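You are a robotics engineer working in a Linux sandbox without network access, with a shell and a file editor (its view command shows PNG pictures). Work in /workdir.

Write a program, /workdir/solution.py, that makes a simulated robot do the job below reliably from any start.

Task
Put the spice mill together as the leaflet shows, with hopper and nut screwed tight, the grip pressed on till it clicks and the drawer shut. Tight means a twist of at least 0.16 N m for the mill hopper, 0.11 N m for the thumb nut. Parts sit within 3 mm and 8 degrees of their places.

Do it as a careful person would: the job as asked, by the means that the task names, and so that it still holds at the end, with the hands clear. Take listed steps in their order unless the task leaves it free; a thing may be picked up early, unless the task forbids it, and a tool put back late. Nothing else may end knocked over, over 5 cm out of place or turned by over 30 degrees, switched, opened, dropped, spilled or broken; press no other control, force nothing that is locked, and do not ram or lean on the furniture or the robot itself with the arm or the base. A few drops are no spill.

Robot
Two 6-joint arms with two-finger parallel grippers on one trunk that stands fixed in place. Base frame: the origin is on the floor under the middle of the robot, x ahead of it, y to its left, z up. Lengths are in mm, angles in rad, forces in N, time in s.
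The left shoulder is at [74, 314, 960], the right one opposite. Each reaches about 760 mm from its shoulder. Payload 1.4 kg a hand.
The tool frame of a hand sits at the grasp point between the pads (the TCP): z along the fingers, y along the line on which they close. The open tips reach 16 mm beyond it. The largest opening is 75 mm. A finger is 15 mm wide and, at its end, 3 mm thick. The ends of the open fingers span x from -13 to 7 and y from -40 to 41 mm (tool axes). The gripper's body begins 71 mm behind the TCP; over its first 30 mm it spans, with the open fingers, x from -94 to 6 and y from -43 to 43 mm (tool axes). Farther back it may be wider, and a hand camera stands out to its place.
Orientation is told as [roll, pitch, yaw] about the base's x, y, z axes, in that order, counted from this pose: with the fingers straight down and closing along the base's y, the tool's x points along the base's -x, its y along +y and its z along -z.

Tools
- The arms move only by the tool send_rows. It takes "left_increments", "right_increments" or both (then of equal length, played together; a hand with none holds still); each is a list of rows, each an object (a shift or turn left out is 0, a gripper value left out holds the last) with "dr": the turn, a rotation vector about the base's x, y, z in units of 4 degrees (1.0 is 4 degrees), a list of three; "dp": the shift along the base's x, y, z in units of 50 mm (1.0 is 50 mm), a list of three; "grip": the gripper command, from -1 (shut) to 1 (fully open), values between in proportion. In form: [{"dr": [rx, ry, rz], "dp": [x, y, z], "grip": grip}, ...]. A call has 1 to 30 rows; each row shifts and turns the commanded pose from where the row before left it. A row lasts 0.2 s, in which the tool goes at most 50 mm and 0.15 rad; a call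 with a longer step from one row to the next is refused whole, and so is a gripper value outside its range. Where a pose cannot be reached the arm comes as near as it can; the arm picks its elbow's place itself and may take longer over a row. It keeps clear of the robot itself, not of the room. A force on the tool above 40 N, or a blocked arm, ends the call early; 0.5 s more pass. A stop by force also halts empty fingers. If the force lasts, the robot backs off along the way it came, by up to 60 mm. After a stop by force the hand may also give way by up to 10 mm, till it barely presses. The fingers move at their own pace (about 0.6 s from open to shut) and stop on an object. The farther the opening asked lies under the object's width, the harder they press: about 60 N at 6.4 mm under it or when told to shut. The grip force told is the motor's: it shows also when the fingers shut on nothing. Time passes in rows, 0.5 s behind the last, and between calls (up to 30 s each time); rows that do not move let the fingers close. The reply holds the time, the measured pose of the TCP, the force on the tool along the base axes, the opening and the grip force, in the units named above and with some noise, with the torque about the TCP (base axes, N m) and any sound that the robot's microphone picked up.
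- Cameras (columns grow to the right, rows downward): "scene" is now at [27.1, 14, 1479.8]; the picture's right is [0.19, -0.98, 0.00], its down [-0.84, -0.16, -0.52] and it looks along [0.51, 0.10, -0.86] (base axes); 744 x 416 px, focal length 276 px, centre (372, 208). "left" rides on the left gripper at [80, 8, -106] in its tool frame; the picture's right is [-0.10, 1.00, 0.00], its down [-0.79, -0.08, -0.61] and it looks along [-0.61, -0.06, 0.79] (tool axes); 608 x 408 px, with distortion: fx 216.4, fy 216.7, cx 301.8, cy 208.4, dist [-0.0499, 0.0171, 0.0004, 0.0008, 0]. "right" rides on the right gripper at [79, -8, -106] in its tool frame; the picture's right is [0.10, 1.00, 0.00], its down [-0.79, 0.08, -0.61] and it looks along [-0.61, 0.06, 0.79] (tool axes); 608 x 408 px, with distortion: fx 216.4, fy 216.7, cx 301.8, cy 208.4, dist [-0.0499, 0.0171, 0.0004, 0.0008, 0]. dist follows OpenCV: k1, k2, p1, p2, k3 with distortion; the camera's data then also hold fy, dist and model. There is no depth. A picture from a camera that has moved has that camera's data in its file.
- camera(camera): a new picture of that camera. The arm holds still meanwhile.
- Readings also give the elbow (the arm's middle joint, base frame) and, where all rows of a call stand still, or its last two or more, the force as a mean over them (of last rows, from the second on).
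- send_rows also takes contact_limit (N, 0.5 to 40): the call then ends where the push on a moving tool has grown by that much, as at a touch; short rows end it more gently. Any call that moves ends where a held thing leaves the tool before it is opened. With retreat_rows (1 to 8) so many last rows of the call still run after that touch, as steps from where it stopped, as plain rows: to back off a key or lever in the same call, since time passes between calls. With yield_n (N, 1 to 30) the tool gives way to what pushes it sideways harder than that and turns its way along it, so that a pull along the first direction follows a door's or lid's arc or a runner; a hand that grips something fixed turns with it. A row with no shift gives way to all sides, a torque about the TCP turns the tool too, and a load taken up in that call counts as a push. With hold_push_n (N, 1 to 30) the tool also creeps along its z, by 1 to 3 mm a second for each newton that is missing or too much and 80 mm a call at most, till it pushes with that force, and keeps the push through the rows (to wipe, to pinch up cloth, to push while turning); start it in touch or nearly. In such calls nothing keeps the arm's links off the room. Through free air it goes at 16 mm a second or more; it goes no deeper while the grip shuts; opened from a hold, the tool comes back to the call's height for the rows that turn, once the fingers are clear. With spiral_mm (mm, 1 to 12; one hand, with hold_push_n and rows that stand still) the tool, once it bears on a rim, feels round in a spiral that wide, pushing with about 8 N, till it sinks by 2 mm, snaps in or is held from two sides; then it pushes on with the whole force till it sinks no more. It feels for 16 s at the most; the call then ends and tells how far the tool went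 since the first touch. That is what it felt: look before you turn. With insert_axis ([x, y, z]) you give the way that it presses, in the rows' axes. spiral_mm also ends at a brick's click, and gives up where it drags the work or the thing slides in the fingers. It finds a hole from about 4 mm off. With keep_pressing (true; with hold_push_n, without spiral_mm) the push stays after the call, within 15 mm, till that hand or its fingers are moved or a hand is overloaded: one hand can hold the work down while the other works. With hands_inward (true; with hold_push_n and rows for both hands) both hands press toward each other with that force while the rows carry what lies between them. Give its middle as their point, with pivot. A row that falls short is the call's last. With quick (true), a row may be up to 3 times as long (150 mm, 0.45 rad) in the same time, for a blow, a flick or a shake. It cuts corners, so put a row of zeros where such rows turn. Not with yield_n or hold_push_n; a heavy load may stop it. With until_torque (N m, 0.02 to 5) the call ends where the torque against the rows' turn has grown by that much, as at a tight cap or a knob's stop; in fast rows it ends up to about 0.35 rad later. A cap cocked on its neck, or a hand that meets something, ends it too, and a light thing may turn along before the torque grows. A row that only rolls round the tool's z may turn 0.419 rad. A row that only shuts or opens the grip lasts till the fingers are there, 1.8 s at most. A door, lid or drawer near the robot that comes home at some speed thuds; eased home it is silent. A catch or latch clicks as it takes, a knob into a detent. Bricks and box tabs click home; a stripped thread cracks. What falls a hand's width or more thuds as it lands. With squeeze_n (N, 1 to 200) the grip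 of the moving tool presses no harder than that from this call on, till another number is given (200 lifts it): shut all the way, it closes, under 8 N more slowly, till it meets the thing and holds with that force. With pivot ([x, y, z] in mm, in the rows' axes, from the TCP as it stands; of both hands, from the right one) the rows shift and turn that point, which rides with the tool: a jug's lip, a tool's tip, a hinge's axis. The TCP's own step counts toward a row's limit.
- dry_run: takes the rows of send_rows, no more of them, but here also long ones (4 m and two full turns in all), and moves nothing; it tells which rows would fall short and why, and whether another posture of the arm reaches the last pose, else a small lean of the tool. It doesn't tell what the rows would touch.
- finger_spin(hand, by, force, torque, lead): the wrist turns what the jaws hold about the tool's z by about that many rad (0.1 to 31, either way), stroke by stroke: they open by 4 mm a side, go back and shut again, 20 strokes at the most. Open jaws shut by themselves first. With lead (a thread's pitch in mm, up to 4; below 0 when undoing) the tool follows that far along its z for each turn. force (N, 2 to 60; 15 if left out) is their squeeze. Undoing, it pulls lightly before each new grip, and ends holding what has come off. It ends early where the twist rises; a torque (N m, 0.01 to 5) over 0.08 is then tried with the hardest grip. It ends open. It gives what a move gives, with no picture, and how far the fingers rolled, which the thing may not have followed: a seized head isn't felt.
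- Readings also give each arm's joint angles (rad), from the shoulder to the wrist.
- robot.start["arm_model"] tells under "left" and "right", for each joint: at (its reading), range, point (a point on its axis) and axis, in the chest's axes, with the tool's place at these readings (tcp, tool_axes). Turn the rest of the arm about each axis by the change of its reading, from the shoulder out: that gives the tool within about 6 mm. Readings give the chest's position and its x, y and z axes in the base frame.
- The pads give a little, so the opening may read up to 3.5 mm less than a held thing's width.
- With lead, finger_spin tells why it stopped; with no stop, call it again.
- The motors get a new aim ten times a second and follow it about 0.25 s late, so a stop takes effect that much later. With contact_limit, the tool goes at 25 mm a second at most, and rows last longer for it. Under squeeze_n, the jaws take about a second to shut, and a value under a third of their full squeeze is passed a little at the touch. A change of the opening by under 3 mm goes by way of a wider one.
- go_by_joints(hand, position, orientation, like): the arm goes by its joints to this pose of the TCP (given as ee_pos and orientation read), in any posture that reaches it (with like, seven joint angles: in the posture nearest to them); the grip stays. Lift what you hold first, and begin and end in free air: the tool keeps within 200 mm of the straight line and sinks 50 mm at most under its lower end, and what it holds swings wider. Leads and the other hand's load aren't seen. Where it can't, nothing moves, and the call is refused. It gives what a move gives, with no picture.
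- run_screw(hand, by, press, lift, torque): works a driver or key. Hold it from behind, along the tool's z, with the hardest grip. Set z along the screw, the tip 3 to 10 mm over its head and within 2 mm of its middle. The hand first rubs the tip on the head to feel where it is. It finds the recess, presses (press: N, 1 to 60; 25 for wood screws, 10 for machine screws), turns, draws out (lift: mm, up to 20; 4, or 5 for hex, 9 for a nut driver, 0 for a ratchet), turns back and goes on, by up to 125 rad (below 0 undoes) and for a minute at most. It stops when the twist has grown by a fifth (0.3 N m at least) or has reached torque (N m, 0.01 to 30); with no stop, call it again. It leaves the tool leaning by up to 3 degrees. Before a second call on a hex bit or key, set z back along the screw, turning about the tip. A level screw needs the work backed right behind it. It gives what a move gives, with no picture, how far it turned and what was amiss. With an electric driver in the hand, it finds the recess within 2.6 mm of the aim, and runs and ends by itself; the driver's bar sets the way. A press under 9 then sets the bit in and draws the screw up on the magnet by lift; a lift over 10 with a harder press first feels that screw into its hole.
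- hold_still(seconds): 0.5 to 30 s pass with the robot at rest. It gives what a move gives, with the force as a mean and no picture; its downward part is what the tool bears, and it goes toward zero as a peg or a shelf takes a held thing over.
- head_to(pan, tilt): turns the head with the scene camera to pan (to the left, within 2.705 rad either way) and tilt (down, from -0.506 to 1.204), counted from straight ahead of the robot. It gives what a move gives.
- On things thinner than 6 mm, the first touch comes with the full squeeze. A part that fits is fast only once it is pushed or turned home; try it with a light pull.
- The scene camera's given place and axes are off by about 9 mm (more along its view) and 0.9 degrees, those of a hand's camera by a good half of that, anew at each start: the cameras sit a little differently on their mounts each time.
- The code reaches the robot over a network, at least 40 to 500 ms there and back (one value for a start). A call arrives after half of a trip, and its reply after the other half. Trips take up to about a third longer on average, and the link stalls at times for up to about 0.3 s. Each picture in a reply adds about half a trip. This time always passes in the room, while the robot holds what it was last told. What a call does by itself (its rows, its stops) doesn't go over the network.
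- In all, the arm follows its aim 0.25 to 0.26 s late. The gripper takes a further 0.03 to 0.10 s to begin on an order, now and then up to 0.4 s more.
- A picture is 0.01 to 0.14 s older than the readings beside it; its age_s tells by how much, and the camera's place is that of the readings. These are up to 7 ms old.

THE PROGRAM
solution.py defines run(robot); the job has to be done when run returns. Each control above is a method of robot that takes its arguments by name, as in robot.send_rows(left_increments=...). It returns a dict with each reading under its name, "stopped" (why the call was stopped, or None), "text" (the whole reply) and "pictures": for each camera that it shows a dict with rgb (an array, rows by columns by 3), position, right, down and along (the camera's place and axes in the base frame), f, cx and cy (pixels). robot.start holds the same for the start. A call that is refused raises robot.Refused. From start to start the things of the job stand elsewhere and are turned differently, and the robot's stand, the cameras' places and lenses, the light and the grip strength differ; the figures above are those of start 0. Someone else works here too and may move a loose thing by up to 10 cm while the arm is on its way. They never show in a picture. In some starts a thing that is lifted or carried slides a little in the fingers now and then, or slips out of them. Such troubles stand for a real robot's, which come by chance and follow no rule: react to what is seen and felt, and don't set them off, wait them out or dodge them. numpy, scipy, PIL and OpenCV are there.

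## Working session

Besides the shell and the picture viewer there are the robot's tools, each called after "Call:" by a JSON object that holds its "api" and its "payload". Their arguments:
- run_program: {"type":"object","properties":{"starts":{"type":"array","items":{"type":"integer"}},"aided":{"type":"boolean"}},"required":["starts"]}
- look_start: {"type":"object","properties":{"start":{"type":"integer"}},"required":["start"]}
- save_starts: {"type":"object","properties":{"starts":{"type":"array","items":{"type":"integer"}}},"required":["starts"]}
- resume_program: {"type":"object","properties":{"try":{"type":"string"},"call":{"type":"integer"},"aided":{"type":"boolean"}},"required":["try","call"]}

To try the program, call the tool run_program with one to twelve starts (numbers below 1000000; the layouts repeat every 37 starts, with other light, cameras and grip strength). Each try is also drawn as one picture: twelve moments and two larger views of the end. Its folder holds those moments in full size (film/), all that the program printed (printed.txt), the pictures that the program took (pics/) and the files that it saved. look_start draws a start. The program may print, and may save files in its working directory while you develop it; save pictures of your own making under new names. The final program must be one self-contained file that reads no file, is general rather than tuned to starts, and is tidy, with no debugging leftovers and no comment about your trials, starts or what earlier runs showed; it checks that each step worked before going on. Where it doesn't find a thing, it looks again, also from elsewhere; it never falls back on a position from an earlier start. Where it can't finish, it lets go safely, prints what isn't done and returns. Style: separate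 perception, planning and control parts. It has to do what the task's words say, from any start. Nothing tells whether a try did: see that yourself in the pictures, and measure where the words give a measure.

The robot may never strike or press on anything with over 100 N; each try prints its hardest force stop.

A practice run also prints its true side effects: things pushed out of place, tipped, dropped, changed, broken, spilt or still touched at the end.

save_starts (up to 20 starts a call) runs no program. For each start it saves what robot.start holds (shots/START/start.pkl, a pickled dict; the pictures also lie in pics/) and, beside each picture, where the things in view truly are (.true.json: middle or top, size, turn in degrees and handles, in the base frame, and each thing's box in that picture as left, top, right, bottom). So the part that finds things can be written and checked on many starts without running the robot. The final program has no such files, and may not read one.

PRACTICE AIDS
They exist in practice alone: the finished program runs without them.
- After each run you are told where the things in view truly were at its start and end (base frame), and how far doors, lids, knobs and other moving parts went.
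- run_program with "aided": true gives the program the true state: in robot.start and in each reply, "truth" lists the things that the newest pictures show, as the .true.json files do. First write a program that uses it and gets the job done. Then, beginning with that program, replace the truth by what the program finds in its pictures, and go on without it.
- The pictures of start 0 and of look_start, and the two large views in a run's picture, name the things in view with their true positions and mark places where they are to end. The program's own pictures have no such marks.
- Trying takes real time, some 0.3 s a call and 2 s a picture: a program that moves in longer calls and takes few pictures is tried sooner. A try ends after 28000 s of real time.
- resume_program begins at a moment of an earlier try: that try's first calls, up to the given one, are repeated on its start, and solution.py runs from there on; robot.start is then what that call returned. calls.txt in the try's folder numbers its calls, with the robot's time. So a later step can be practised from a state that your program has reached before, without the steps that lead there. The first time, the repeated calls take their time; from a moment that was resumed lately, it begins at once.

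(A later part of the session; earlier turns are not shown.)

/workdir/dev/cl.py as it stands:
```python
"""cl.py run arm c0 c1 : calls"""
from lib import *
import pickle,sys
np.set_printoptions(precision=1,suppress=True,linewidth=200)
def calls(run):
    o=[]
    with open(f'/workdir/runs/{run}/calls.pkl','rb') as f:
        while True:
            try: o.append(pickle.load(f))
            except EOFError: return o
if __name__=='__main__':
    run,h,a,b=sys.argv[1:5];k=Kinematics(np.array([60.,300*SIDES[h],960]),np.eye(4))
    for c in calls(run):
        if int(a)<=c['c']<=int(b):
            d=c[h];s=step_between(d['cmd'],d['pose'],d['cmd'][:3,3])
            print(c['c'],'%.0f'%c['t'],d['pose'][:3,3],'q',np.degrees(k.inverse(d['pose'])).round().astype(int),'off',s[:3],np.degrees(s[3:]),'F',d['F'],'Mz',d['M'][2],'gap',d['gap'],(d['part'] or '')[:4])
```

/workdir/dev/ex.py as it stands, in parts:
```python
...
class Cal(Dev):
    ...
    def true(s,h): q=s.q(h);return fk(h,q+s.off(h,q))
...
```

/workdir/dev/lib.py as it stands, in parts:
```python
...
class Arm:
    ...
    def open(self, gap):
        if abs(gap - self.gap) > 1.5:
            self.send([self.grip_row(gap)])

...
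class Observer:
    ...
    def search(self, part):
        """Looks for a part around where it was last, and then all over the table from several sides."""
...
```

```bash
cd /workdir; python3 - <<'E'
import re,glob,collections,numpy as np
np.set_printoptions(precision=2,suppress=True,linewidth=200)
D=collections.defaultdict(list)
for f in glob.glob('runs/02[6-9]*/log.txt'):
    for l in open(f):
        m=re.search(r' (find|close|RIVAL) ([a-z ]+) ([\d.]+) \(([\d.]+)\) at .*\|true(\(old\))? err \[(.*?)\]',l)
        if m:
            e=np.array(m[6].split(),float)
            D[m[2],m[1] if m[1]=='find' else 'close',bool(np.linalg.norm(e[:2])<18)].append(float(m[3]))
        m=re.search(r'VERIFY ([a-z ]+) ([\d.]+)',l)
        if m: D[m[1],'verify',True].append(float(m[2]))
for k in sorted(D): print(k,len(D[k]),np.percentile(D[k],[0,5,25,50,75,100]))
E
grep -h "slipped" -B3 runs/02[4-9]*/log.txt | cut -c3-150
```

```text
('collar', 'close', False) 2 [0.01 0.01 0.01 0.01 0.01 0.01]
('collar', 'close', True) 91 [0.46 0.75 0.82 0.88 0.89 0.9 ]
('collar', 'find', True) 25 [0.69 0.7  0.83 0.84 0.85 0.87]
('collar', 'verify', True) 20 [0.58 0.58 0.63 0.69 0.71 0.79]
('cover', 'close', True) 25 [0.53 0.69 0.75 0.78 0.8  0.83]
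('cover', 'find', True) 26 [0.71 0.76 0.8  0.82 0.84 0.88]
('cover', 'verify', True) 20 [0.68 0.69 0.72 0.74 0.77 0.78]
('crank', 'close', False) 5 [0.18 0.18 0.2  0.22 0.22 0.49]
('crank', 'close', True) 40 [0.35 0.48 0.58 0.61 0.64 0.72]
('crank', 'find', False) 42 [0.18 0.21 0.25 0.29 0.53 0.57]
('crank', 'find', True) 63 [0.44 0.44 0.5  0.51 0.6  0.74]
('crank', 'verify', True) 19 [0.3  0.34 0.4  0.48 0.53 0.7 ]
('drawer', 'close', False) 7 [0.02 0.04 0.21 0.32 0.42 0.54]
('drawer', 'close', True) 31 [0.56 0.63 0.7  0.74 0.77 0.83]
('drawer', 'find', False) 8 [0.38 0.38 0.42 0.51 0.57 0.63]
('drawer', 'find', True) 28 [0.73 0.75 0.78 0.8  0.81 0.82]
('grip', 'close', True) 17 [0.74 0.78 0.8  0.82 0.84 0.86]
('grip', 'find', True) 24 [0.68 0.7  0.79 0.81 0.81 0.84]
('grip', 'verify', True) 12 [0.22 0.23 0.72 0.78 0.79 0.81]
('hopper', 'close', False) 17 [0.   0.   0.   0.   0.01 0.5 ]
('hopper', 'close', True) 32 [0.42 0.49 0.71 0.74 0.78 0.83]
('hopper', 'find', False) 96 [0.11 0.15 0.18 0.34 0.68 0.77]
('hopper', 'find', True) 24 [0.74 0.74 0.76 0.78 0.78 0.8 ]
('hopper', 'verify', True) 20 [0.53 0.54 0.56 0.64 0.72 0.79]
('ring burr', 'close', False) 7 [0.3  0.31 0.33 0.43 0.56 0.65]
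('ring burr', 'close', True) 31 [0.6  0.6  0.68 0.73 0.75 0.8 ]
('ring burr', 'find', False) 1 [0.55 0.55 0.55 0.55 0.55 0.55]
('ring burr', 'find', True) 25 [0.62 0.69 0.73 0.75 0.76 0.8 ]
('ring burr', 'verify', True) 22 [0.42 0.45 0.5  0.52 0.56 0.71]
('spindle', 'close', True) 26 [0.35 0.36 0.45 0.51 0.6  0.65]
('spindle', 'find', False) 4 [0.35 0.36 0.38 0.41 0.42 0.43]
('spindle', 'find', True) 17 [0.41 0.43 0.48 0.49 0.52 0.59]
('spindle', 'verify', True) 22 [0.31 0.35 0.38 0.44 0.53 0.55]
('thumb nut', 'close', False) 3 [0.   0.03 0.13 0.26 0.5  0.74]
('thumb nut', 'close', True) 60 [0.31 0.53 0.67 0.82 0.84 0.88]
('thumb nut', 'find', True) 30 [0.49 0.52 0.72 0.77 0.8  0.85]
('thumb nut', 'verify', True) 12 [0.74 0.75 0.78 0.79 0.8  0.82]
 435s c243 #53 close cover 0.75 (0.69) at [338. 485. 762.] tilt 0 |true err [2.7 2.2 0.5] tilt 0
 440s c248 #53 picked gap 21.0 miss [-0.7  0.6  0.2]
 442s c250 #53 STOP stopped in row 2 (left hand): the held thing left the tool; the commanded pose is now the measured one heard None
 442s c250 #53 SETBACK the cover slipped out of the fingers

 126s c49 #17 close drawer 0.74 (0.71) at [304. -11. 777.] tilt 0 |true err [ 0.3 -4.3  2.6] tilt 0 dyaw -0.4
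 131s c52 #17 picked gap 56.4 miss [-0.3  0.4  1.6]
 136s c54 #17 STOP stopped in row 8 (left hand): the held thing left the tool; the commanded pose is now the measured one heard None
 136s c54 #17 SETBACK the drawer slipped out of the fingers

 533s c289 #53 crank seen 0.36 turn 6.8 pin [ 69.3   8.6 151.3]
 533s c289 #53 SETBACK the crank is not to be seen on the mill
 539s c292 #53 STOP stopped in row 8 (right hand): the held thing left the tool; the commanded pose is now the measured one heard None
 539s c292 #53 SETBACK the thumb nut slipped out of the fingers

 436s c229 #43 MOVE crank right mount hold (24, 0, 8) pitch 45>45 gap 29 cost 2.7 to [482.  35. 908.]
 443s c232 #44 close crank 0.64 (0.81) at [ 543. -209.  765.] tilt 0 |true err [-2.  -2.8 -1.1] tilt 0 dyaw -0.1
 450s c238 #44 picked gap 10.9 miss [-0.4 -0.1  0.3]
 452s c239 #44 SETBACK the crank slipped out of the fingers

 180s c80 #22 close ring burr 0.80 (0.81) at [529. 366. 764.] tilt 0 |true err [-2.8  3.7  0.2] tilt 0
 184s c83 #22 picked gap 41.0 miss [-0.4  0.8 -0.3]
 188s c85 #22 STOP stopped in row 3 (left hand): the held thing left the tool; the commanded pose is now the measured one heard None
 188s c85 #22 SETBACK the ring burr slipped out of the fingers

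 395s c216 #39 MOVE cover left mount hold (0, 0, 18) pitch 30>30 gap 39 cost 0.3 to [412.  19. 874.]
 401s c219 #40 close cover 0.83 (0.78) at [427. 243. 764.] tilt 0 |true err [-2.   2.7  1.7] tilt 0
 405s c223 #40 picked gap 20.5 miss [-0.3  0.6 -0.4]
 407s c224 #40 SETBACK the cover slipped out of the fingers

 631s c395 #64 close crank 0.64 (0.77) at [443.  10. 768.] tilt 0 |true err [ 1.  -1.9  1.8] tilt 0 dyaw 0.4
 636s c399 #64 picked gap 10.9 miss [-0.2  0.5  1.6]
 640s c401 #64 STOP stopped in row 8 (left hand): the held thing left the tool; the commanded pose is now the measured one heard None
 640s c401 #64 SETBACK the crank slipped out of the fingers

 158s c65 #20 close drawer 0.76 (0.68) at [ 699. -252.  774.] tilt 0 |true err [-1.9 -2.4  0.2] tilt 0 dyaw -0.6
 163s c69 #20 picked gap 55.9 miss [ 0.1 -0.2 -0.9]
 167s c71 #20 STOP stopped in row 9 (right hand): the held thing left the tool; the commanded pose is now the measured one heard None
 167s c71 #20 SETBACK the drawer slipped out of the fingers

 624s c356 #61 close crank 0.50 (0.65) at [ 451. -210.  771.] tilt 0 |true err [ 1.5 -4.4  4.7] tilt 0 dyaw -1.0
 632s c363 #61 picked gap 20.0 miss [-1.2 -1.3  3.2]
 636s c365 #61 STOP None heard thud
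 636s c365 #61 SETBACK the crank slipped out of the fingers
```

```bash
cd /workdir; grep -v '^[23]' runs/029_start128/log.txt | cut -c3-200 | awk '/MOVE ring/{f=1} f' | head -70; echo; grep -v '^[23]' runs/029_start144/log.txt | cut -c3-200 | grep -B8 -A12 "SETBACK" | head -80
```

```text
 235s c111 #26 MOVE ring burr left mount hold (0, 0, 20) pitch 30>30 gap 60 cost 0.5 to [444. 212. 828.]
 241s c114 #27 close ring burr 0.68 (0.67) at [527. 484. 766.] tilt 0 |true err [6.  2.6 1.7] tilt 0
 246s c118 #27 picked gap 40.8 miss [-1.5 -0.2 -1. ]
 252s c123 #28 held 0.71 [-0.7 -1.2  2.4] [ 0.2 -0.5 -0.1]; wide 0.71 [-1.6 -1.3  2.8] [ 0.5 -0.1  2.3] |true err [ 3.4 -0.8  1.9] tilt 1 own tilt 0.5
 252s c123 #28 mill 0.77 [0.8 0.5 1.7] [-0.08 -0.21  0.05]
 255s c125 #28   lower 0.0 0.0: 2.8 F [-3.8, 0.3, 6.6]
 255s c126 #29 held 0.56 [-0.1  0.   0.1] [-0.1  0.  -0. ]; wide 0.56 [-0.7  0.1  0.3] [ 0.   0.2 -2.2] |true err [ 2.6 -2.   0.8] tilt 1 own tilt 0.7
 255s c126 #29 mill 0.74 [ 0.3 -0.6  1. ] [-0.   -0.26 -0.15]
 255s c126 #29   seen at [ 2.2 -0.3  3.5]
 260s c130 #29   lower 0.0 0.0: 3.7 F [-2.7, 2.3, 5.2]
 260s c131 #30 held 0.56 [-0.1  0.   0.2] [ 0.2 -0.   0. ]; wide 0.56 [-0.7  0.   0.4] [0.3 0.1 0. ] |true err [ 2.7 -1.5  1.2] tilt 2 own tilt 1.2
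 260s c131 #30 mill 0.74 [ 0.4 -0.8  1.3] [-0.05 -0.23 -0.13]
 260s c131 #30   seen at [ 2.3 -0.7  3.7]
 264s c134 #30   lower 2.2 0.0: 3.8 F [-3.3, -0.2, 9.5]
 268s c139 #30   lower -2.2 0.0: 3.8 F [-0.4, 0.2, 5.2]
 272s c143 #30   lower 0.0 2.0: 3.4 F [-3.3, -0.9, 8.8]
 272s c144 #31 held 0.57 [-0.1  0.   0.1] [-0.   0.1  0. ]; wide 0.56 [ 0.  -0.1  0.1] [-0.4  0.1 -0. ] |true err [ 2.9 -0.1  1.1] tilt 1 own tilt 0.5
 272s c144 #31 mill 0.74 [0.9 1.1 1.1] [-0.06 -0.24  0.02]
 272s c144 #31   seen at [ 1.9 -0.1  3.7]
 276s c147 #31   lower 0.0 -2.0: 4.0 F [-1.3, 0.0, 6.2]
 276s c148 #32 held 0.56 [-0.1  0.3 -0.1] [0.1 0.  0. ]; wide 0.57 [-0.7  0.5  0.2] [-0.1  0.3 -0.3] |true err [ 1.3 -1.6  1.3] tilt 2 own tilt 1.0
 276s c148 #32 mill 0.73 [ 0.2 -0.8  1.2] [-0.01 -0.24 -0.25]
 276s c148 #32   seen at [ 2.1 -0.8  3.7]
 282s c153 #32   lower 3.6 0.0: 3.8 F [-4.0, -0.2, 9.5]
 286s c158 #32   lower -3.6 0.1: 3.8 F [-1.0, 0.3, 4.4]
 291s c163 #32   lower 1.9 3.0: 3.3 F [-5.9, 0.7, 6.5]
 291s c164 #33 held 0.55 [-0.1 -0.3  0.4] [ 0.1  0.  -0. ]; wide 0.55 [-0.5 -0.2  0.5] [ 0.1  0.2 -0.1] |true err [2.7 0.2 1.2] tilt 1 own tilt 0.6
 291s c164 #33 mill 0.74 [0.9 1.2 1.1] [-0.02 -0.19 -0.  ]
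 291s c164 #33   seen at [1.7 0.  3.8]
 296s c169 #33   lower -1.8 -3.1: 4.1 F [-1.7, 1.1, 4.3]
 296s c170 #34 held 0.55 [-0.1 -0.1 -0.3] [ 0.1 -0.1 -0. ]; wide 0.55 [ 0.9  0.2 -0.6] [ 0.5 -0.5 -0.3] |true err [ 1.5 -2.   1.2] tilt 2 own tilt 1.3
 296s c170 #34 mill 0.74 [ 0.2 -0.9  1.2] [-0.08 -0.18 -0.17]
 296s c170 #34   seen at [ 1.5 -1.   3.7]
 302s c175 #34   lower -1.8 3.1: 3.7 F [-2.1, -0.5, 8.3]
 306s c180 #34   lower 1.7 -3.2: 3.8 F [-0.4, 2.0, 7.2]
 311s c185 #34   lower 5.5 0.0: 3.5 F [-3.6, -1.2, 12.5]
 311s c186 #35 held 0.61 [-0.   0.2 -0. ] [-0.1 -0.2  0. ]; wide 0.61 [-0.1  0.2  0. ] [-0.1 -0.2  0.1] |true err [3.  0.1 1. ] tilt 0 own tilt 0.0
 311s c186 #35 mill 0.75 [1.1 0.9 1. ] [-0.15 -0.21  0.02]
 311s c186 #35   seen at [ 1.7 -1.6  3.7]
 316s c191 #35   lower -5.5 0.2: 4.2 F [-1.0, -0.8, 8.6]
 316s c192 #36 held 0.54 [-0.1 -0.3 -0.1] [-0.   0.3 -0. ]; wide 0.54 [-0.2 -0.4 -0.1] [-0.3  0.5 -0.1] |true err [ 2.3 -0.3  1.3] tilt 2 own tilt 1.3
 316s c192 #36 mill 0.73 [0.3 0.9 1.1] [-0.03 -0.2  -0.02]
 316s c192 #36   seen at [ 1.  -0.3  3.9]
 322s c197 #36   lower 3.0 4.6: 4.0 F [-5.1, -1.4, 10.3]
 326s c202 #36   lower -2.7 -4.8: 3.9 F [-1.1, 1.1, 9.1]
 331s c207 #36   lower -2.8 4.7: 4.0 F [-2.0, -1.5, 8.9]
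 331s c208 #37 held 0.54 [-0.  -0.1  0.2] [-0.1  0.1 -0. ]; wide 0.54 [ 2.  -0.3 -0.6] [-0.2 -0.6 -0. ] |true err [2.5 1.4 1.6] tilt 2 own tilt 1.5
 331s c208 #37 mill 0.73 [0.8 2.2 1. ] [ 0.05 -0.22  0.07]
 331s c208 #37   seen at [ 0.7 -0.1  4.3]
 337s c213 #37   lower 2.6 -4.9: 3.9 F [-4.7, 0.9, 9.9]
 337s c214 #38 held 0.55 [ 0.1  0.  -0.1] [-0.  -0.4  0. ]; wide 0.55 [ 0.6 -0.  -0.3] [-0.3 -0.5 -0. ] |true err [2.1 0.2 1.1] tilt 0 own tilt 0.2
 337s c214 #38 mill 0.73 [0.7 0.8 1.1] [-0.12 -0.19  0.01]
 337s c214 #38   seen at [ 0.2 -0.5  3.7]
 339s c215 #38 SETBACK the ring burr doesn't go down to its seat
 344s c219 #39 held 0.79 [ 0.5 -0.4 -0.5] [ 0.   0.1 -0. ]; wide 0.79 [ 0.9 -0.4 -0.7] [ 0.   0.  -2.3] |true err [-0.7 -2.1  2.3] tilt 1 own tilt 1.1
 354s c226 #40 MOVE ring burr left mount hold (0, 0, 20) pitch 30>30 gap 60 cost 0.6 to [444. 212. 828.]
 362s c230 #41 close ring burr 0.73 (0.76) at [304. 168. 765.] tilt 0 |true err [-0.6 -3.4  0.6] tilt 0
 366s c233 #41 picked gap 41.1 miss [ 0.1 -0.3 -0.1]
 371s c238 #42 held 0.72 [-1.  -0.6  1.5] [-0.  -0.8 -0. ]; wide 0.72 [-2.1 -0.6  2. ] [ 0.  -0.6 -0.1] |true err [ 3.3 -0.2  1.8] tilt 0 own tilt 0.5
 371s c238 #42 mill 0.77 [0.9 1.3 1.5] [-0.07 -0.25  0.06]
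 376s c242 #42   lower 0.0 0.0: 1.5 F [-4.7, 0.9, 5.6]
 379s c245 #43 mill 0.72 [ 0.1 -1.   2. ] [-0.01 -0.23 -0.15]
 379s c245 #43 VERIFY ring burr 0.54 off [ 0.5  1.1 -0. ] tilt 0.6 |true foot 76.0 (seat 76.3) tilt 0
 382s c247 #44 MOVE spindle left mount hold (0, 0, 70) pitch 30>30 gap 28 cost 0.1 to [444. 212. 820.]
 389s c251 #45 close spindle 0.62 (0.69) at [488. 375. 814.] tilt 0 |true err [5.  2.7 0.4] tilt 0
 395s c257 #45 picked gap 8.5 miss [-0.2  1.   0.7]
 400s c262 #46 held 0.62 [-0.5 -1.1  2.3] [-0.1  1.   0.1]; wide 0.64 [-4.3 -1.   4.2] [ 0.  -1.6  0.5] |true err [ 3.4 -1.1  1.5] tilt 0 own tilt 0.7
 400s c262 #46 mill 0.77 [ 0.8 -0.6  1.9] [-0.02  0.01 -0.01]
 405s c266 #46   lower 0.0 0.0: -1.0 F [-1.1, 0.0, 7.0]
 408s c269 #47 mill 0.76 [ 0.7 -0.3  1.8] [-0.04 -0.11 -0.03]

 352s c190 #37 strokes -1.82 1.75
 411s c204 #37   stroke 1.96 h -4.9 M -0.12 STOP
 415s c209 #37   felt [0.13, 0.23, 0.21, 0.08, 0.2]
 430s c219 #37 TIGHT 2.02 turns [0.3, 0.28, 0.23, 0.23, 0.29, 0.33, 0.84]
 433s c222 #38 mill 0.66 [-2.1 -0.6  2.6] [ 0.23 -0.18 -0.22]
 433s c222 #38 VERIFY hopper 0.61 off [-0.1 -0.4  0.4] tilt 0.2 |true foot 77.0 (seat 77.0) tilt 0
 438s c224 #39 MOVE cover right mount hold (0, 0, 18) pitch 30>30 gap 39 cost 0.3 to [439. -74. 874.]
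 448s c228 #40 close cover 0.68 (0.57) at [298. 245. 764.] tilt 0 |true err [-4.8 11.7  1.6] tilt 0
 452s c231 #40 SETBACK the fingers met something on their way down
 461s c235 #41 MOVE cover left mount hold (0, 0, 18) pitch 30>30 gap 39 cost 0.4 to [439. -74. 874.]
 467s c238 #42 close cover 0.75 (0.70) at [297. 235. 763.] tilt 0 |true err [-2.7 -1.5  0.5] tilt 0
 471s c242 #42 picked gap 20.9 miss [0.1 0.6 1.2]
 479s c246 #43 held 0.75 [-0.6  1.   0.1] [ 0.  -0.2  0.1]; wide 0.75 [-0.9  1.   0.4] [0.1 0.  2.6] |true err [ 2.1 -0.5  2.7] tilt 2 own tilt 1.2
 479s c246 #43 mill 0.67 [0.5 1.3 3.2] [ 0.14  0.34 -0.24]
 480s c248 #44 held 0.76 [-0.  -0.3  1. ] [-0.2 -0.  -0. ]; wide 0.76 [-0.1 -0.3  1.1] [-0.2  0.   2.2] |true err [ 3.  -0.3  1.8] tilt 1 own tilt 1.0
 480s c248 #44 mill 0.68 [0.8 1.8 2.6] [ 0.16  0.35 -0.27]
 488s c254 #44   lower 0.0 0.0: 4.3 F [0.1, 0.2, 5.5]
 488s c255 #45 held 0.70 [-0.6  0.7 -0.5] [-0.2  1.9  0. ]; wide 0.70 [-1.4  0.7 -0. ] [-0.1  3.1  2.5] |true err [2.2 0.3 1.4] tilt 1 own tilt 1.3
 488s c255 #45 mill 0.60 [0.7 2.3 1.1] [-0.04  0.29 -0.12]
 488s c255 #45   seen at [1.4 0.2 5.3]
 493s c260 #45   lower 0.0 0.0: 1.0 F [0.3, 0.8, 3.4]
--
 608s c321 #55 mill 0.70 [ 1.2 -0.3  2.7] [-0.04  0.33 -0.66]
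 608s c321 #55 VERIFY crank 0.67 off [ 0.8 -0.3  0.2] tilt 5.2 |true foot 149.0 (seat 156.3) tilt 6
 608s c321 #55 crank seen 0.68 (0.76) turn 3.8 pin [ 70.2   4.4 149.5] |true 4
 613s c323 #56 MOVE thumb nut right ASIDE hold (0, 0, 10) pitch 30>30 gap 41 cost 5.6 to [ 387. -233.  752.]
 620s c326 #57 close thumb nut 0.82 (0.77) at [ 476. -222.  762.] tilt 0 |true err [ 2.4  1.7 -0.2] tilt 0
 624s c330 #57 picked gap 21.8 miss [-0.6  0.2  0.3]
 628s c333 #58 held 0.87 [-0.2  0.4  1.2] [0.  0.3 0. ]; wide 0.86 [-0.7  0.6  1.4] [ 0.9  0.6 -0.1] |true err [ 2.8 -0.6  0.4] tilt 1 own tilt 1.5
 630s c335 #58 STOP stopped in row 2 (right hand): the force on the tool passed its limit at 40 N (the readings are from after the stop); the commanded pose is now the measured one heard None
 630s c335 #58 SETBACK the right arm stopped: stopped in row 2 (right hand): the force on the tool passed its limit at 40 N (the readings are from after the stop); the commanded pose is now the meas
 633s c338 #59 held 0.86 [-0.2 -0.2  0.4] [-0.   0.1 -0. ]; wide 0.86 [-0.7 -0.3  0.6] [-0.   0.3 -0.1] |true err [ 3.2 -0.4  0.6] tilt 1 own tilt 0.3
 642s c344 #60 MOVE thumb nut left mount hold (0, 0, 10) pitch 45>45 gap 41 cost 2.4 to [439. -74. 922.]
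 652s c348 #61 close thumb nut 0.82 (0.80) at [ 386. -236.  766.] tilt 0 |true err [ 0.  -4.2  3.6] tilt 0
 659s c354 #61 picked gap 22.1 miss [-0.7 -1.   1.7]
 665s c359 #62 held 0.82 [-0.3 -0.1  1.8] [-0.2  0.  -0. ]; wide 0.83 [-1.5 -0.   2.1] [-0.4  0.   2.3] |true err [ 3.5 -3.   3.8] tilt 0 own tilt 0.2
 665s c359 #62 mill 0.68 [ 1.6 -0.2  2.9] [ 0.27  0.1  -0.54]
 669s c363 #62   lower 0.0 0.0: 5.6 F [0.2, 0.5, 4.5]
 675s c366 #63 mill 0.74 [-3.5  0.4 -0.4] [-0.04  0.17  0.18]
 675s c366 #63 crank seen 0.42 (0.69) turn 4.6 pin [ 69.4   6.5 151.4] |true 4
 680s c370 #63 strokes -0.84 1.40
 907s c450 #63   stroke 6.20 h -6.3 M -0.03 STOP
 920s c465 #63 TIGHT 6.35 turns [0.08, 0.1, 0.1, 0.18, 0.08, 0.17, 0.15, 0.2, 0.18, 0.12, 0.11, 0.23, 0.32]
```

```bash
cd /workdir/dev; python3 cl.py 029_start144 right 326 342 | cut -c1-170; python3 cl.py 029_start144 right 226 232 | cut -c1-170; python3 rp.py ../v/a.png 2 800 full 029_start144:58,40
```

```text
327 621 [ 473.6 -230.1  811.3] q [ 10  27 113  11  -1  -2] off [ 2.9 -2.7  1.2] [ 0.  -0.3  0.1] F [-0.2, -0.2, 0.4] Mz 0.0 gap 40.8 
328 622 [ 472.  -224.6  783.9] q [ 11  31 114   6  -1  -3] off [ 1.9 -2.2  0.9] [-0.  -0.4  0.6] F [-0.4, 0.0, 0.0] Mz 0.03 gap 40.8 
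329 623 [ 471.8 -224.3  764.8] q [ 11  34 115   3  -1  -3] off [ 1.5 -1.9  1.5] [0.1 0.1 0.4] F [0.5, -0.2, 1.2] Mz 0.02 gap 40.8 
330 624 [ 473.  -224.3  764.9] q [ 11  34 115   3  -2  -3] off [ 2.7 -1.9  1.6] [-0.2 -0.3  0.4] F [1.7, 0.0, 1.8] Mz 0.07 gap 21.8 
331 626 [ 471.9 -222.5  808.3] q [ 11  28 112  12  -2  -3] off [-1.7 -0.8 -6.1] [-0.2  1.   0.5] F [-0.6, 0.1, -1.7] Mz 0.05 gap 21.8 thum
332 628 [ 381.7 -237.1  796.1] q [ 11  15 136   2   2   4] off [-1.  -0.9 -4.2] [-0.6  1.  -0.2] F [1.4, 1.4, -1.5] Mz -0.05 gap 21.8 thum
334 629 [ 382.  -236.8  774.4] q [ 10  19 139  -6   2   4] off [-0.2 -0.4 -0.5] [-0.4  0.4  0.3] F [0.0, -0.1, 1.8] Mz 0.0 gap 21.8 thum
335 630 [ 382.3 -236.7  763.9] q [ 10  21 139  -9   2   4] off [-0.4 -1.   2.2] [-0.3  0.5  0.6] F [-0.5, 0.7, 1.4] Mz -0.03 gap 21.8 thum
336 632 [ 383.  -235.8  810.1] q [ 11  11 137   3   2   4] off [-1.7 -0.3 -3.8] [-0.1  0.5  0.1] F [0.7, 0.4, -2.1] Mz -0.02 gap 21.8 thum
337 633 [ 382.1 -236.7  797.7] q [ 10  14 137   0   2   4] off [-1.  -0.2 -1.3] [-0.1  0.2 -0. ] F [0.2, 0.8, 0.1] Mz -0.01 gap 21.8 thum
339 634 [ 381.3 -235.8  774.7] q [ 11  18 139  -6   2   4] off [-1.5  0.8  0.9] [-0.1  0.4  0. ] F [-0.8, -0.2, 1.2] Mz 0.05 gap 21.8 thum
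340 636 [ 386.6 -235.3  764.1] q [ 11  21 139 -10   2   4] off [2.7 2.1 3.8] [ 0.2 -0.5  0.1] F [-0.6, -0.4, 1.7] Mz 0.02 gap 21.8 thum
341 637 [ 385.1 -233.8  764.1] q [ 11  21 139  -9   3   3] off [-1.3 -0.1 -1.1] [-0.1  0.4  0.3] F [0.5, -0.3, 0.0] Mz -0.02 gap 37.0 
342 638 [ 383.8 -231.   811.1] q [ 11  12 136   3   2   3] off [-2.1  0.3 -1.6] [0.1 0.2 0. ] F [0.4, -0.7, -0.7] Mz -0.02 gap 37.0 
226 445 [ 508.6 -173.8  939.2] q [19 35 68 57 -4 24] off [ 0.3 -0.2 -1.1] [0.2 0.2 0.6] F [-0.5, -0.9, 0.0] Mz 0.05 gap 49.7 
227 448 [309.4 221.2 819.8] q [64 62 48 42  4  7] off [ 0.6 -1.3  1.1] [-0.  -0.3  0.3] F [-2.0, -5.1, -0.1] Mz 0.03 gap 49.7 
229 450 [309.  221.7 820.3] q [64 62 48 41  4  7] off [ 0.2 -0.8  1.6] [ 0.  -0.5  0.2] F [0.6, 0.1, -0.4] Mz 0.02 gap 39.6 
230 451 [304.4 232.1 796.4] q [65 66 46 40  3  6] off [-0.  -1.   1.7] [ 0.1 -0.3  0.3] F [-2.9, -6.0, 1.1] Mz 0.0 gap 39.6 
231 452 [306.9 234.1 783.9] q [65 67 47 37  4  6] off [ 1.9  3.8 12.8] [ 1.3 -0.8  0.3] F [-0.6, -1.2, 0.9] Mz 0.0 gap 39.6 
232 453 [307.9 235.2 784.2] q [65 67 47 37  4  6] off [ 2.9  4.9 13.1] [ 1.4 -1.1  0.4] F [-0.3, -0.1, 1.8] Mz 0.03 gap 55.7 
```

View /workdir/v/a.png

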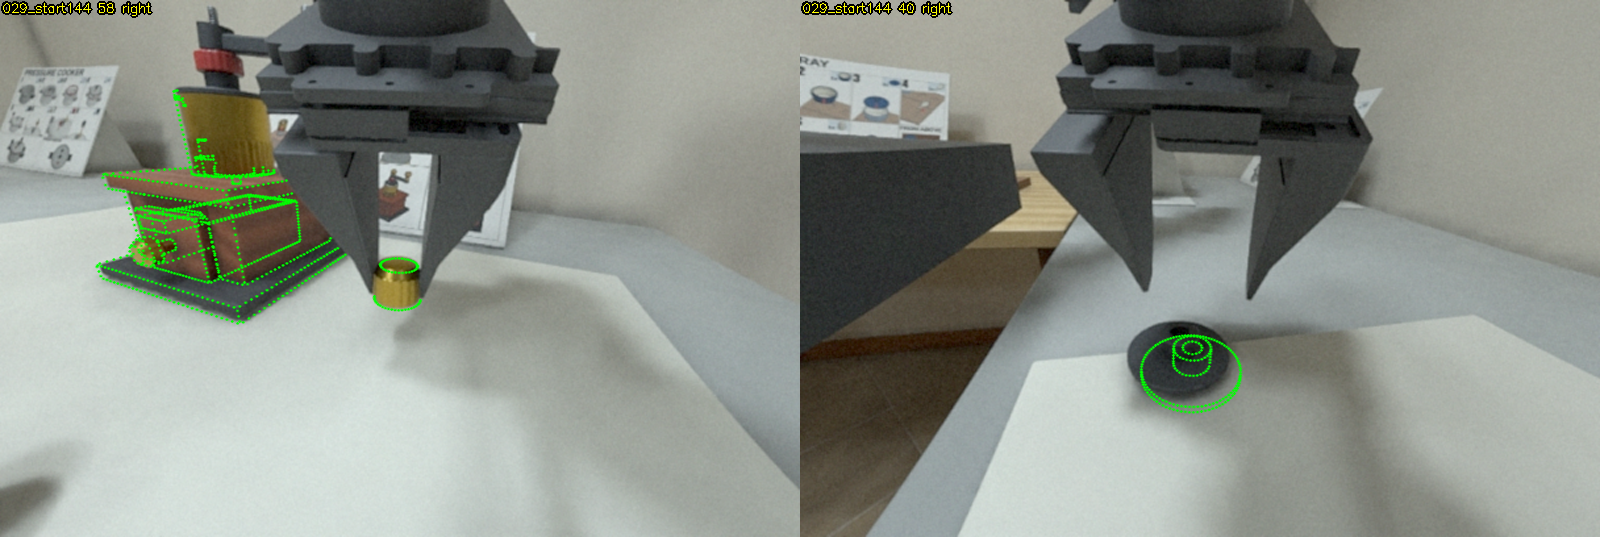

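```bash
cd /workdir; grep "MOVE\|in scene\|BOARD\|SETBACK\|TIGHT\|pushed\|drawer out" runs/029_start121/log.txt | cut -c3-170; echo; grep "MOVE\|in scene\|BOARD\|SETBACK\|TIGHT\|pushed\|drawer out\|felt" runs/029_start114/log.txt | cut -c3-170
```

```text
  92s c44 #16 board in scene 0.87 [ 0.4 -0.4 -0. ] 0.0
  92s c44 #16 mill in scene 0.78 [ 0.8  0.4 -2. ] -0.1
 168s c59 #21 MOVE drawer right mount hold (0, 10, 26) pitch 15>15 gap 74 cost 1.5 to [319. -48. 763.]
 194s c71 #23 drawer out 51.7 way 8 F [-1.9, -2.4, 0.2]
 210s c82 #24 pushed: out 3.6 F [-4.0, -0.8, 0.8]
 225s c93 #25 pushed: out 3.2 F [-7.7, -2.9, 1.1]
 234s c98 #26 board in scene 0.87 [ 0.5 -0.5 -0. ] 0.0
 234s c98 #26 mill in scene 0.78 [ 0.3  0.3 -0.1] 0.3
 234s c98 #26 MOVE ring burr left mount hold (0, 0, 20) pitch 30>30 gap 60 cost 0.5 to [472. -37. 828.]
 264s c117 #30 board in scene 0.87 [ 0.5 -0.4 -0. ] 0.0
 264s c117 #30 mill in scene 0.75 [ 0.3  0.4 -0.2] 0.7
 264s c117 #30 MOVE spindle left mount hold (0, 0, 70) pitch 30>30 gap 28 cost 0.1 to [472. -37. 820.]
 302s c146 #35 board in scene 0.87 [ 0.5 -0.4 -0. ] 0.0
 302s c146 #35 mill in scene 0.75 [ 0.7  0.4 -0.1] 0.6
 302s c146 #35 MOVE hopper right mount hold (0, 0, 38) pitch 45>45 gap 75 cost 2.2 to [472. -37. 829.]
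 457s c223 #37 TIGHT 2.55 turns [0.13, 0.14, 0.19, 0.16, 0.19, 0.21, 0.18, 0.19, 0.27, 0.3, 0.33, 0.25, 0.27, 0.26, 0.64]
 467s c229 #39 board in scene 0.88 [ 9.4  3.4 -0. ] -0.1
 467s c229 #39 BOARD MOVED
 467s c229 #39 mill in scene 0.76 [-3.2 -1.8 -5.6] 0.4
 467s c229 #39 MOVE cover right mount hold (0, 0, 18) pitch 30>30 gap 39 cost 0.3 to [487. -29. 874.]
 503s c254 #44 board in scene 0.89 [0.1 0.  0. ] -0.0
 503s c254 #44 mill in scene 0.77 [-5.4 -1.7 -1.7] 0.5
 510s c257 #45 MOVE collar left mount hold (0, 0, 8) pitch 30>30 gap 47 cost 0.2 to [478. -32. 895.]
 550s c280 #49 board in scene 0.88 [ 0.  0. -0.] -0.0
 550s c280 #49 mill in scene 0.77 [2.7 0.7 0.1] 0.1
 550s c280 #49 MOVE crank right mount hold (24, 0, 8) pitch 30>30 gap 29 cost 2.1 to [478. -32. 908.]
 594s c305 #53 board in scene 0.89 [0.1 0.1 0. ] 0.0
 594s c305 #53 mill in scene 0.76 [1.9 0.8 2.2] 0.2
 594s c305 #53 MOVE thumb nut right ASIDE hold (0, 0, 10) pitch 30>30 gap 41 cost 5.8 to [ 385. -232.  752.]
 617s c321 #56 board in scene 0.89 [0.1 0.  0. ] 0.0
 617s c321 #56 mill in scene 0.77 [1.9 0.8 2.2] 0.2
 617s c321 #56 MOVE thumb nut left mount hold (0, 0, 10) pitch 45>45 gap 41 cost 2.6 to [478. -32. 922.]
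 897s c440 #59 TIGHT 6.43 turns [0.14, 0.22, 0.2, 0.16, 0.19, 0.14, 0.17, 0.24, 0.3]
 913s c450 #61 board in scene 0.89 [ 0.3 -0.   0. ] -0.0
 913s c450 #61 mill in scene 0.75 [ 4.4  0.4 -1.7] -0.0
 913s c450 #61 MOVE grip right mount hold (0, 0, 29) pitch -33>45 gap 46 cost 1.2 to [ 473. -102.  916.]

  95s c45 #16 board in scene 0.86 [ 1.5 -0.  -0. ] -0.0
  95s c45 #16 mill in scene 0.86 [-0.9 -0.1  0.1] -0.0
  95s c45 #16 MOVE drawer left mount hold (0, 10, 26) pitch 15>15 gap 74 cost 2.5 to [268. 108. 763.]
 151s c58 #18 drawer out 50.6 way 8 F [-1.0, 0.4, -0.8]
 165s c68 #19 pushed: out -1.2 F [-2.9, 0.2, 0.2]
 173s c73 #20 board in scene 0.86 [ 1.5 -0.1 -0. ] -0.0
 173s c73 #20 mill in scene 0.86 [-0.6 -0.1  0.1] -0.3
 173s c73 #20 MOVE ring burr left mount hold (0, 0, 20) pitch 30>30 gap 60 cost 1.0 to [421.  96. 828.]
 205s c93 #24 board in scene 0.86 [ 1.5  0.  -0. ] -0.0
 205s c93 #24 mill in scene 0.82 [-0.5 -0.1  0.1] -0.3
 205s c93 #24 MOVE spindle left mount hold (0, 0, 70) pitch 30>30 gap 28 cost 0.1 to [421.  96. 820.]
 234s c115 #28 board in scene 0.86 [ 1.5 -0.  -0. ] -0.0
 234s c115 #28 mill in scene 0.82 [ 0.6  0.1 -1.6] -0.3
 234s c115 #28 MOVE hopper left mount hold (0, 0, 38) pitch 30>30 gap 75 cost 1.6 to [421.  96. 829.]
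 266s c137 #30   felt [0.02, 0.02, 0.02]
 339s c169 #30 TIGHT 2.00 turns [0.15, 0.12, 0.21, 0.17, 0.2, 0.19, 0.24, 0.23, 0.23, 0.31, 0.33, 0.38, 0.3, 0.46]
 347s c174 #32 board in scene 0.86 [ 1.7 -0.1  0. ] -0.0
 347s c174 #32 mill in scene 0.81 [1.1 1.3 2.1] -2.4
 357s c178 #33 MOVE cover left mount hold (0, 0, 18) pitch 30>30 gap 39 cost 0.3 to [424.  97. 874.]
 387s c201 #37 board in scene 0.86 [ 1.6 -0.1  0. ] -0.0
 387s c201 #37 mill in scene 0.82 [-0.9  0.9  0.1] 0.2
 387s c201 #37 MOVE collar right mount hold (0, 0, 8) pitch 30>30 gap 47 cost 0.1 to [424.  97. 895.]
 423s c226 #41 board in scene 0.86 [ 1.6 -0.2  0. ] -0.0
 423s c226 #41 mill in scene 0.82 [-1.9  0.7  1.9] 0.1
 423s c226 #41 MOVE crank left mount hold (24, 0, 8) pitch 30>30 gap 29 cost 2.0 to [424.  97. 908.]
 483s c255 #45 board in scene 0.86 [ 1.6 -0.   0. ] -0.0
 483s c255 #45 mill in scene 0.81 [-1.   1.   0.2] 0.3
 483s c255 #45 MOVE thumb nut left mount hold (0, 0, 10) pitch 45>45 gap 41 cost 2.0 to [424.  97. 922.]
 723s c336 #48   felt [0.09, 0.12, 0.16]
 735s c345 #48 TIGHT 6.45 turns [0.17, 0.25, 0.18, 0.33]
 752s c355 #50 board in scene 0.87 [ 1.7 -0.3  0. ] -0.0
 752s c355 #50 mill in scene 0.80 [-1.3  0.4  2.1] 0.2
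 752s c355 #50 MOVE grip left mount hold (0, 0, 29) pitch 30>30 gap 46 cost 0.1 to [427.  27. 916.]
```

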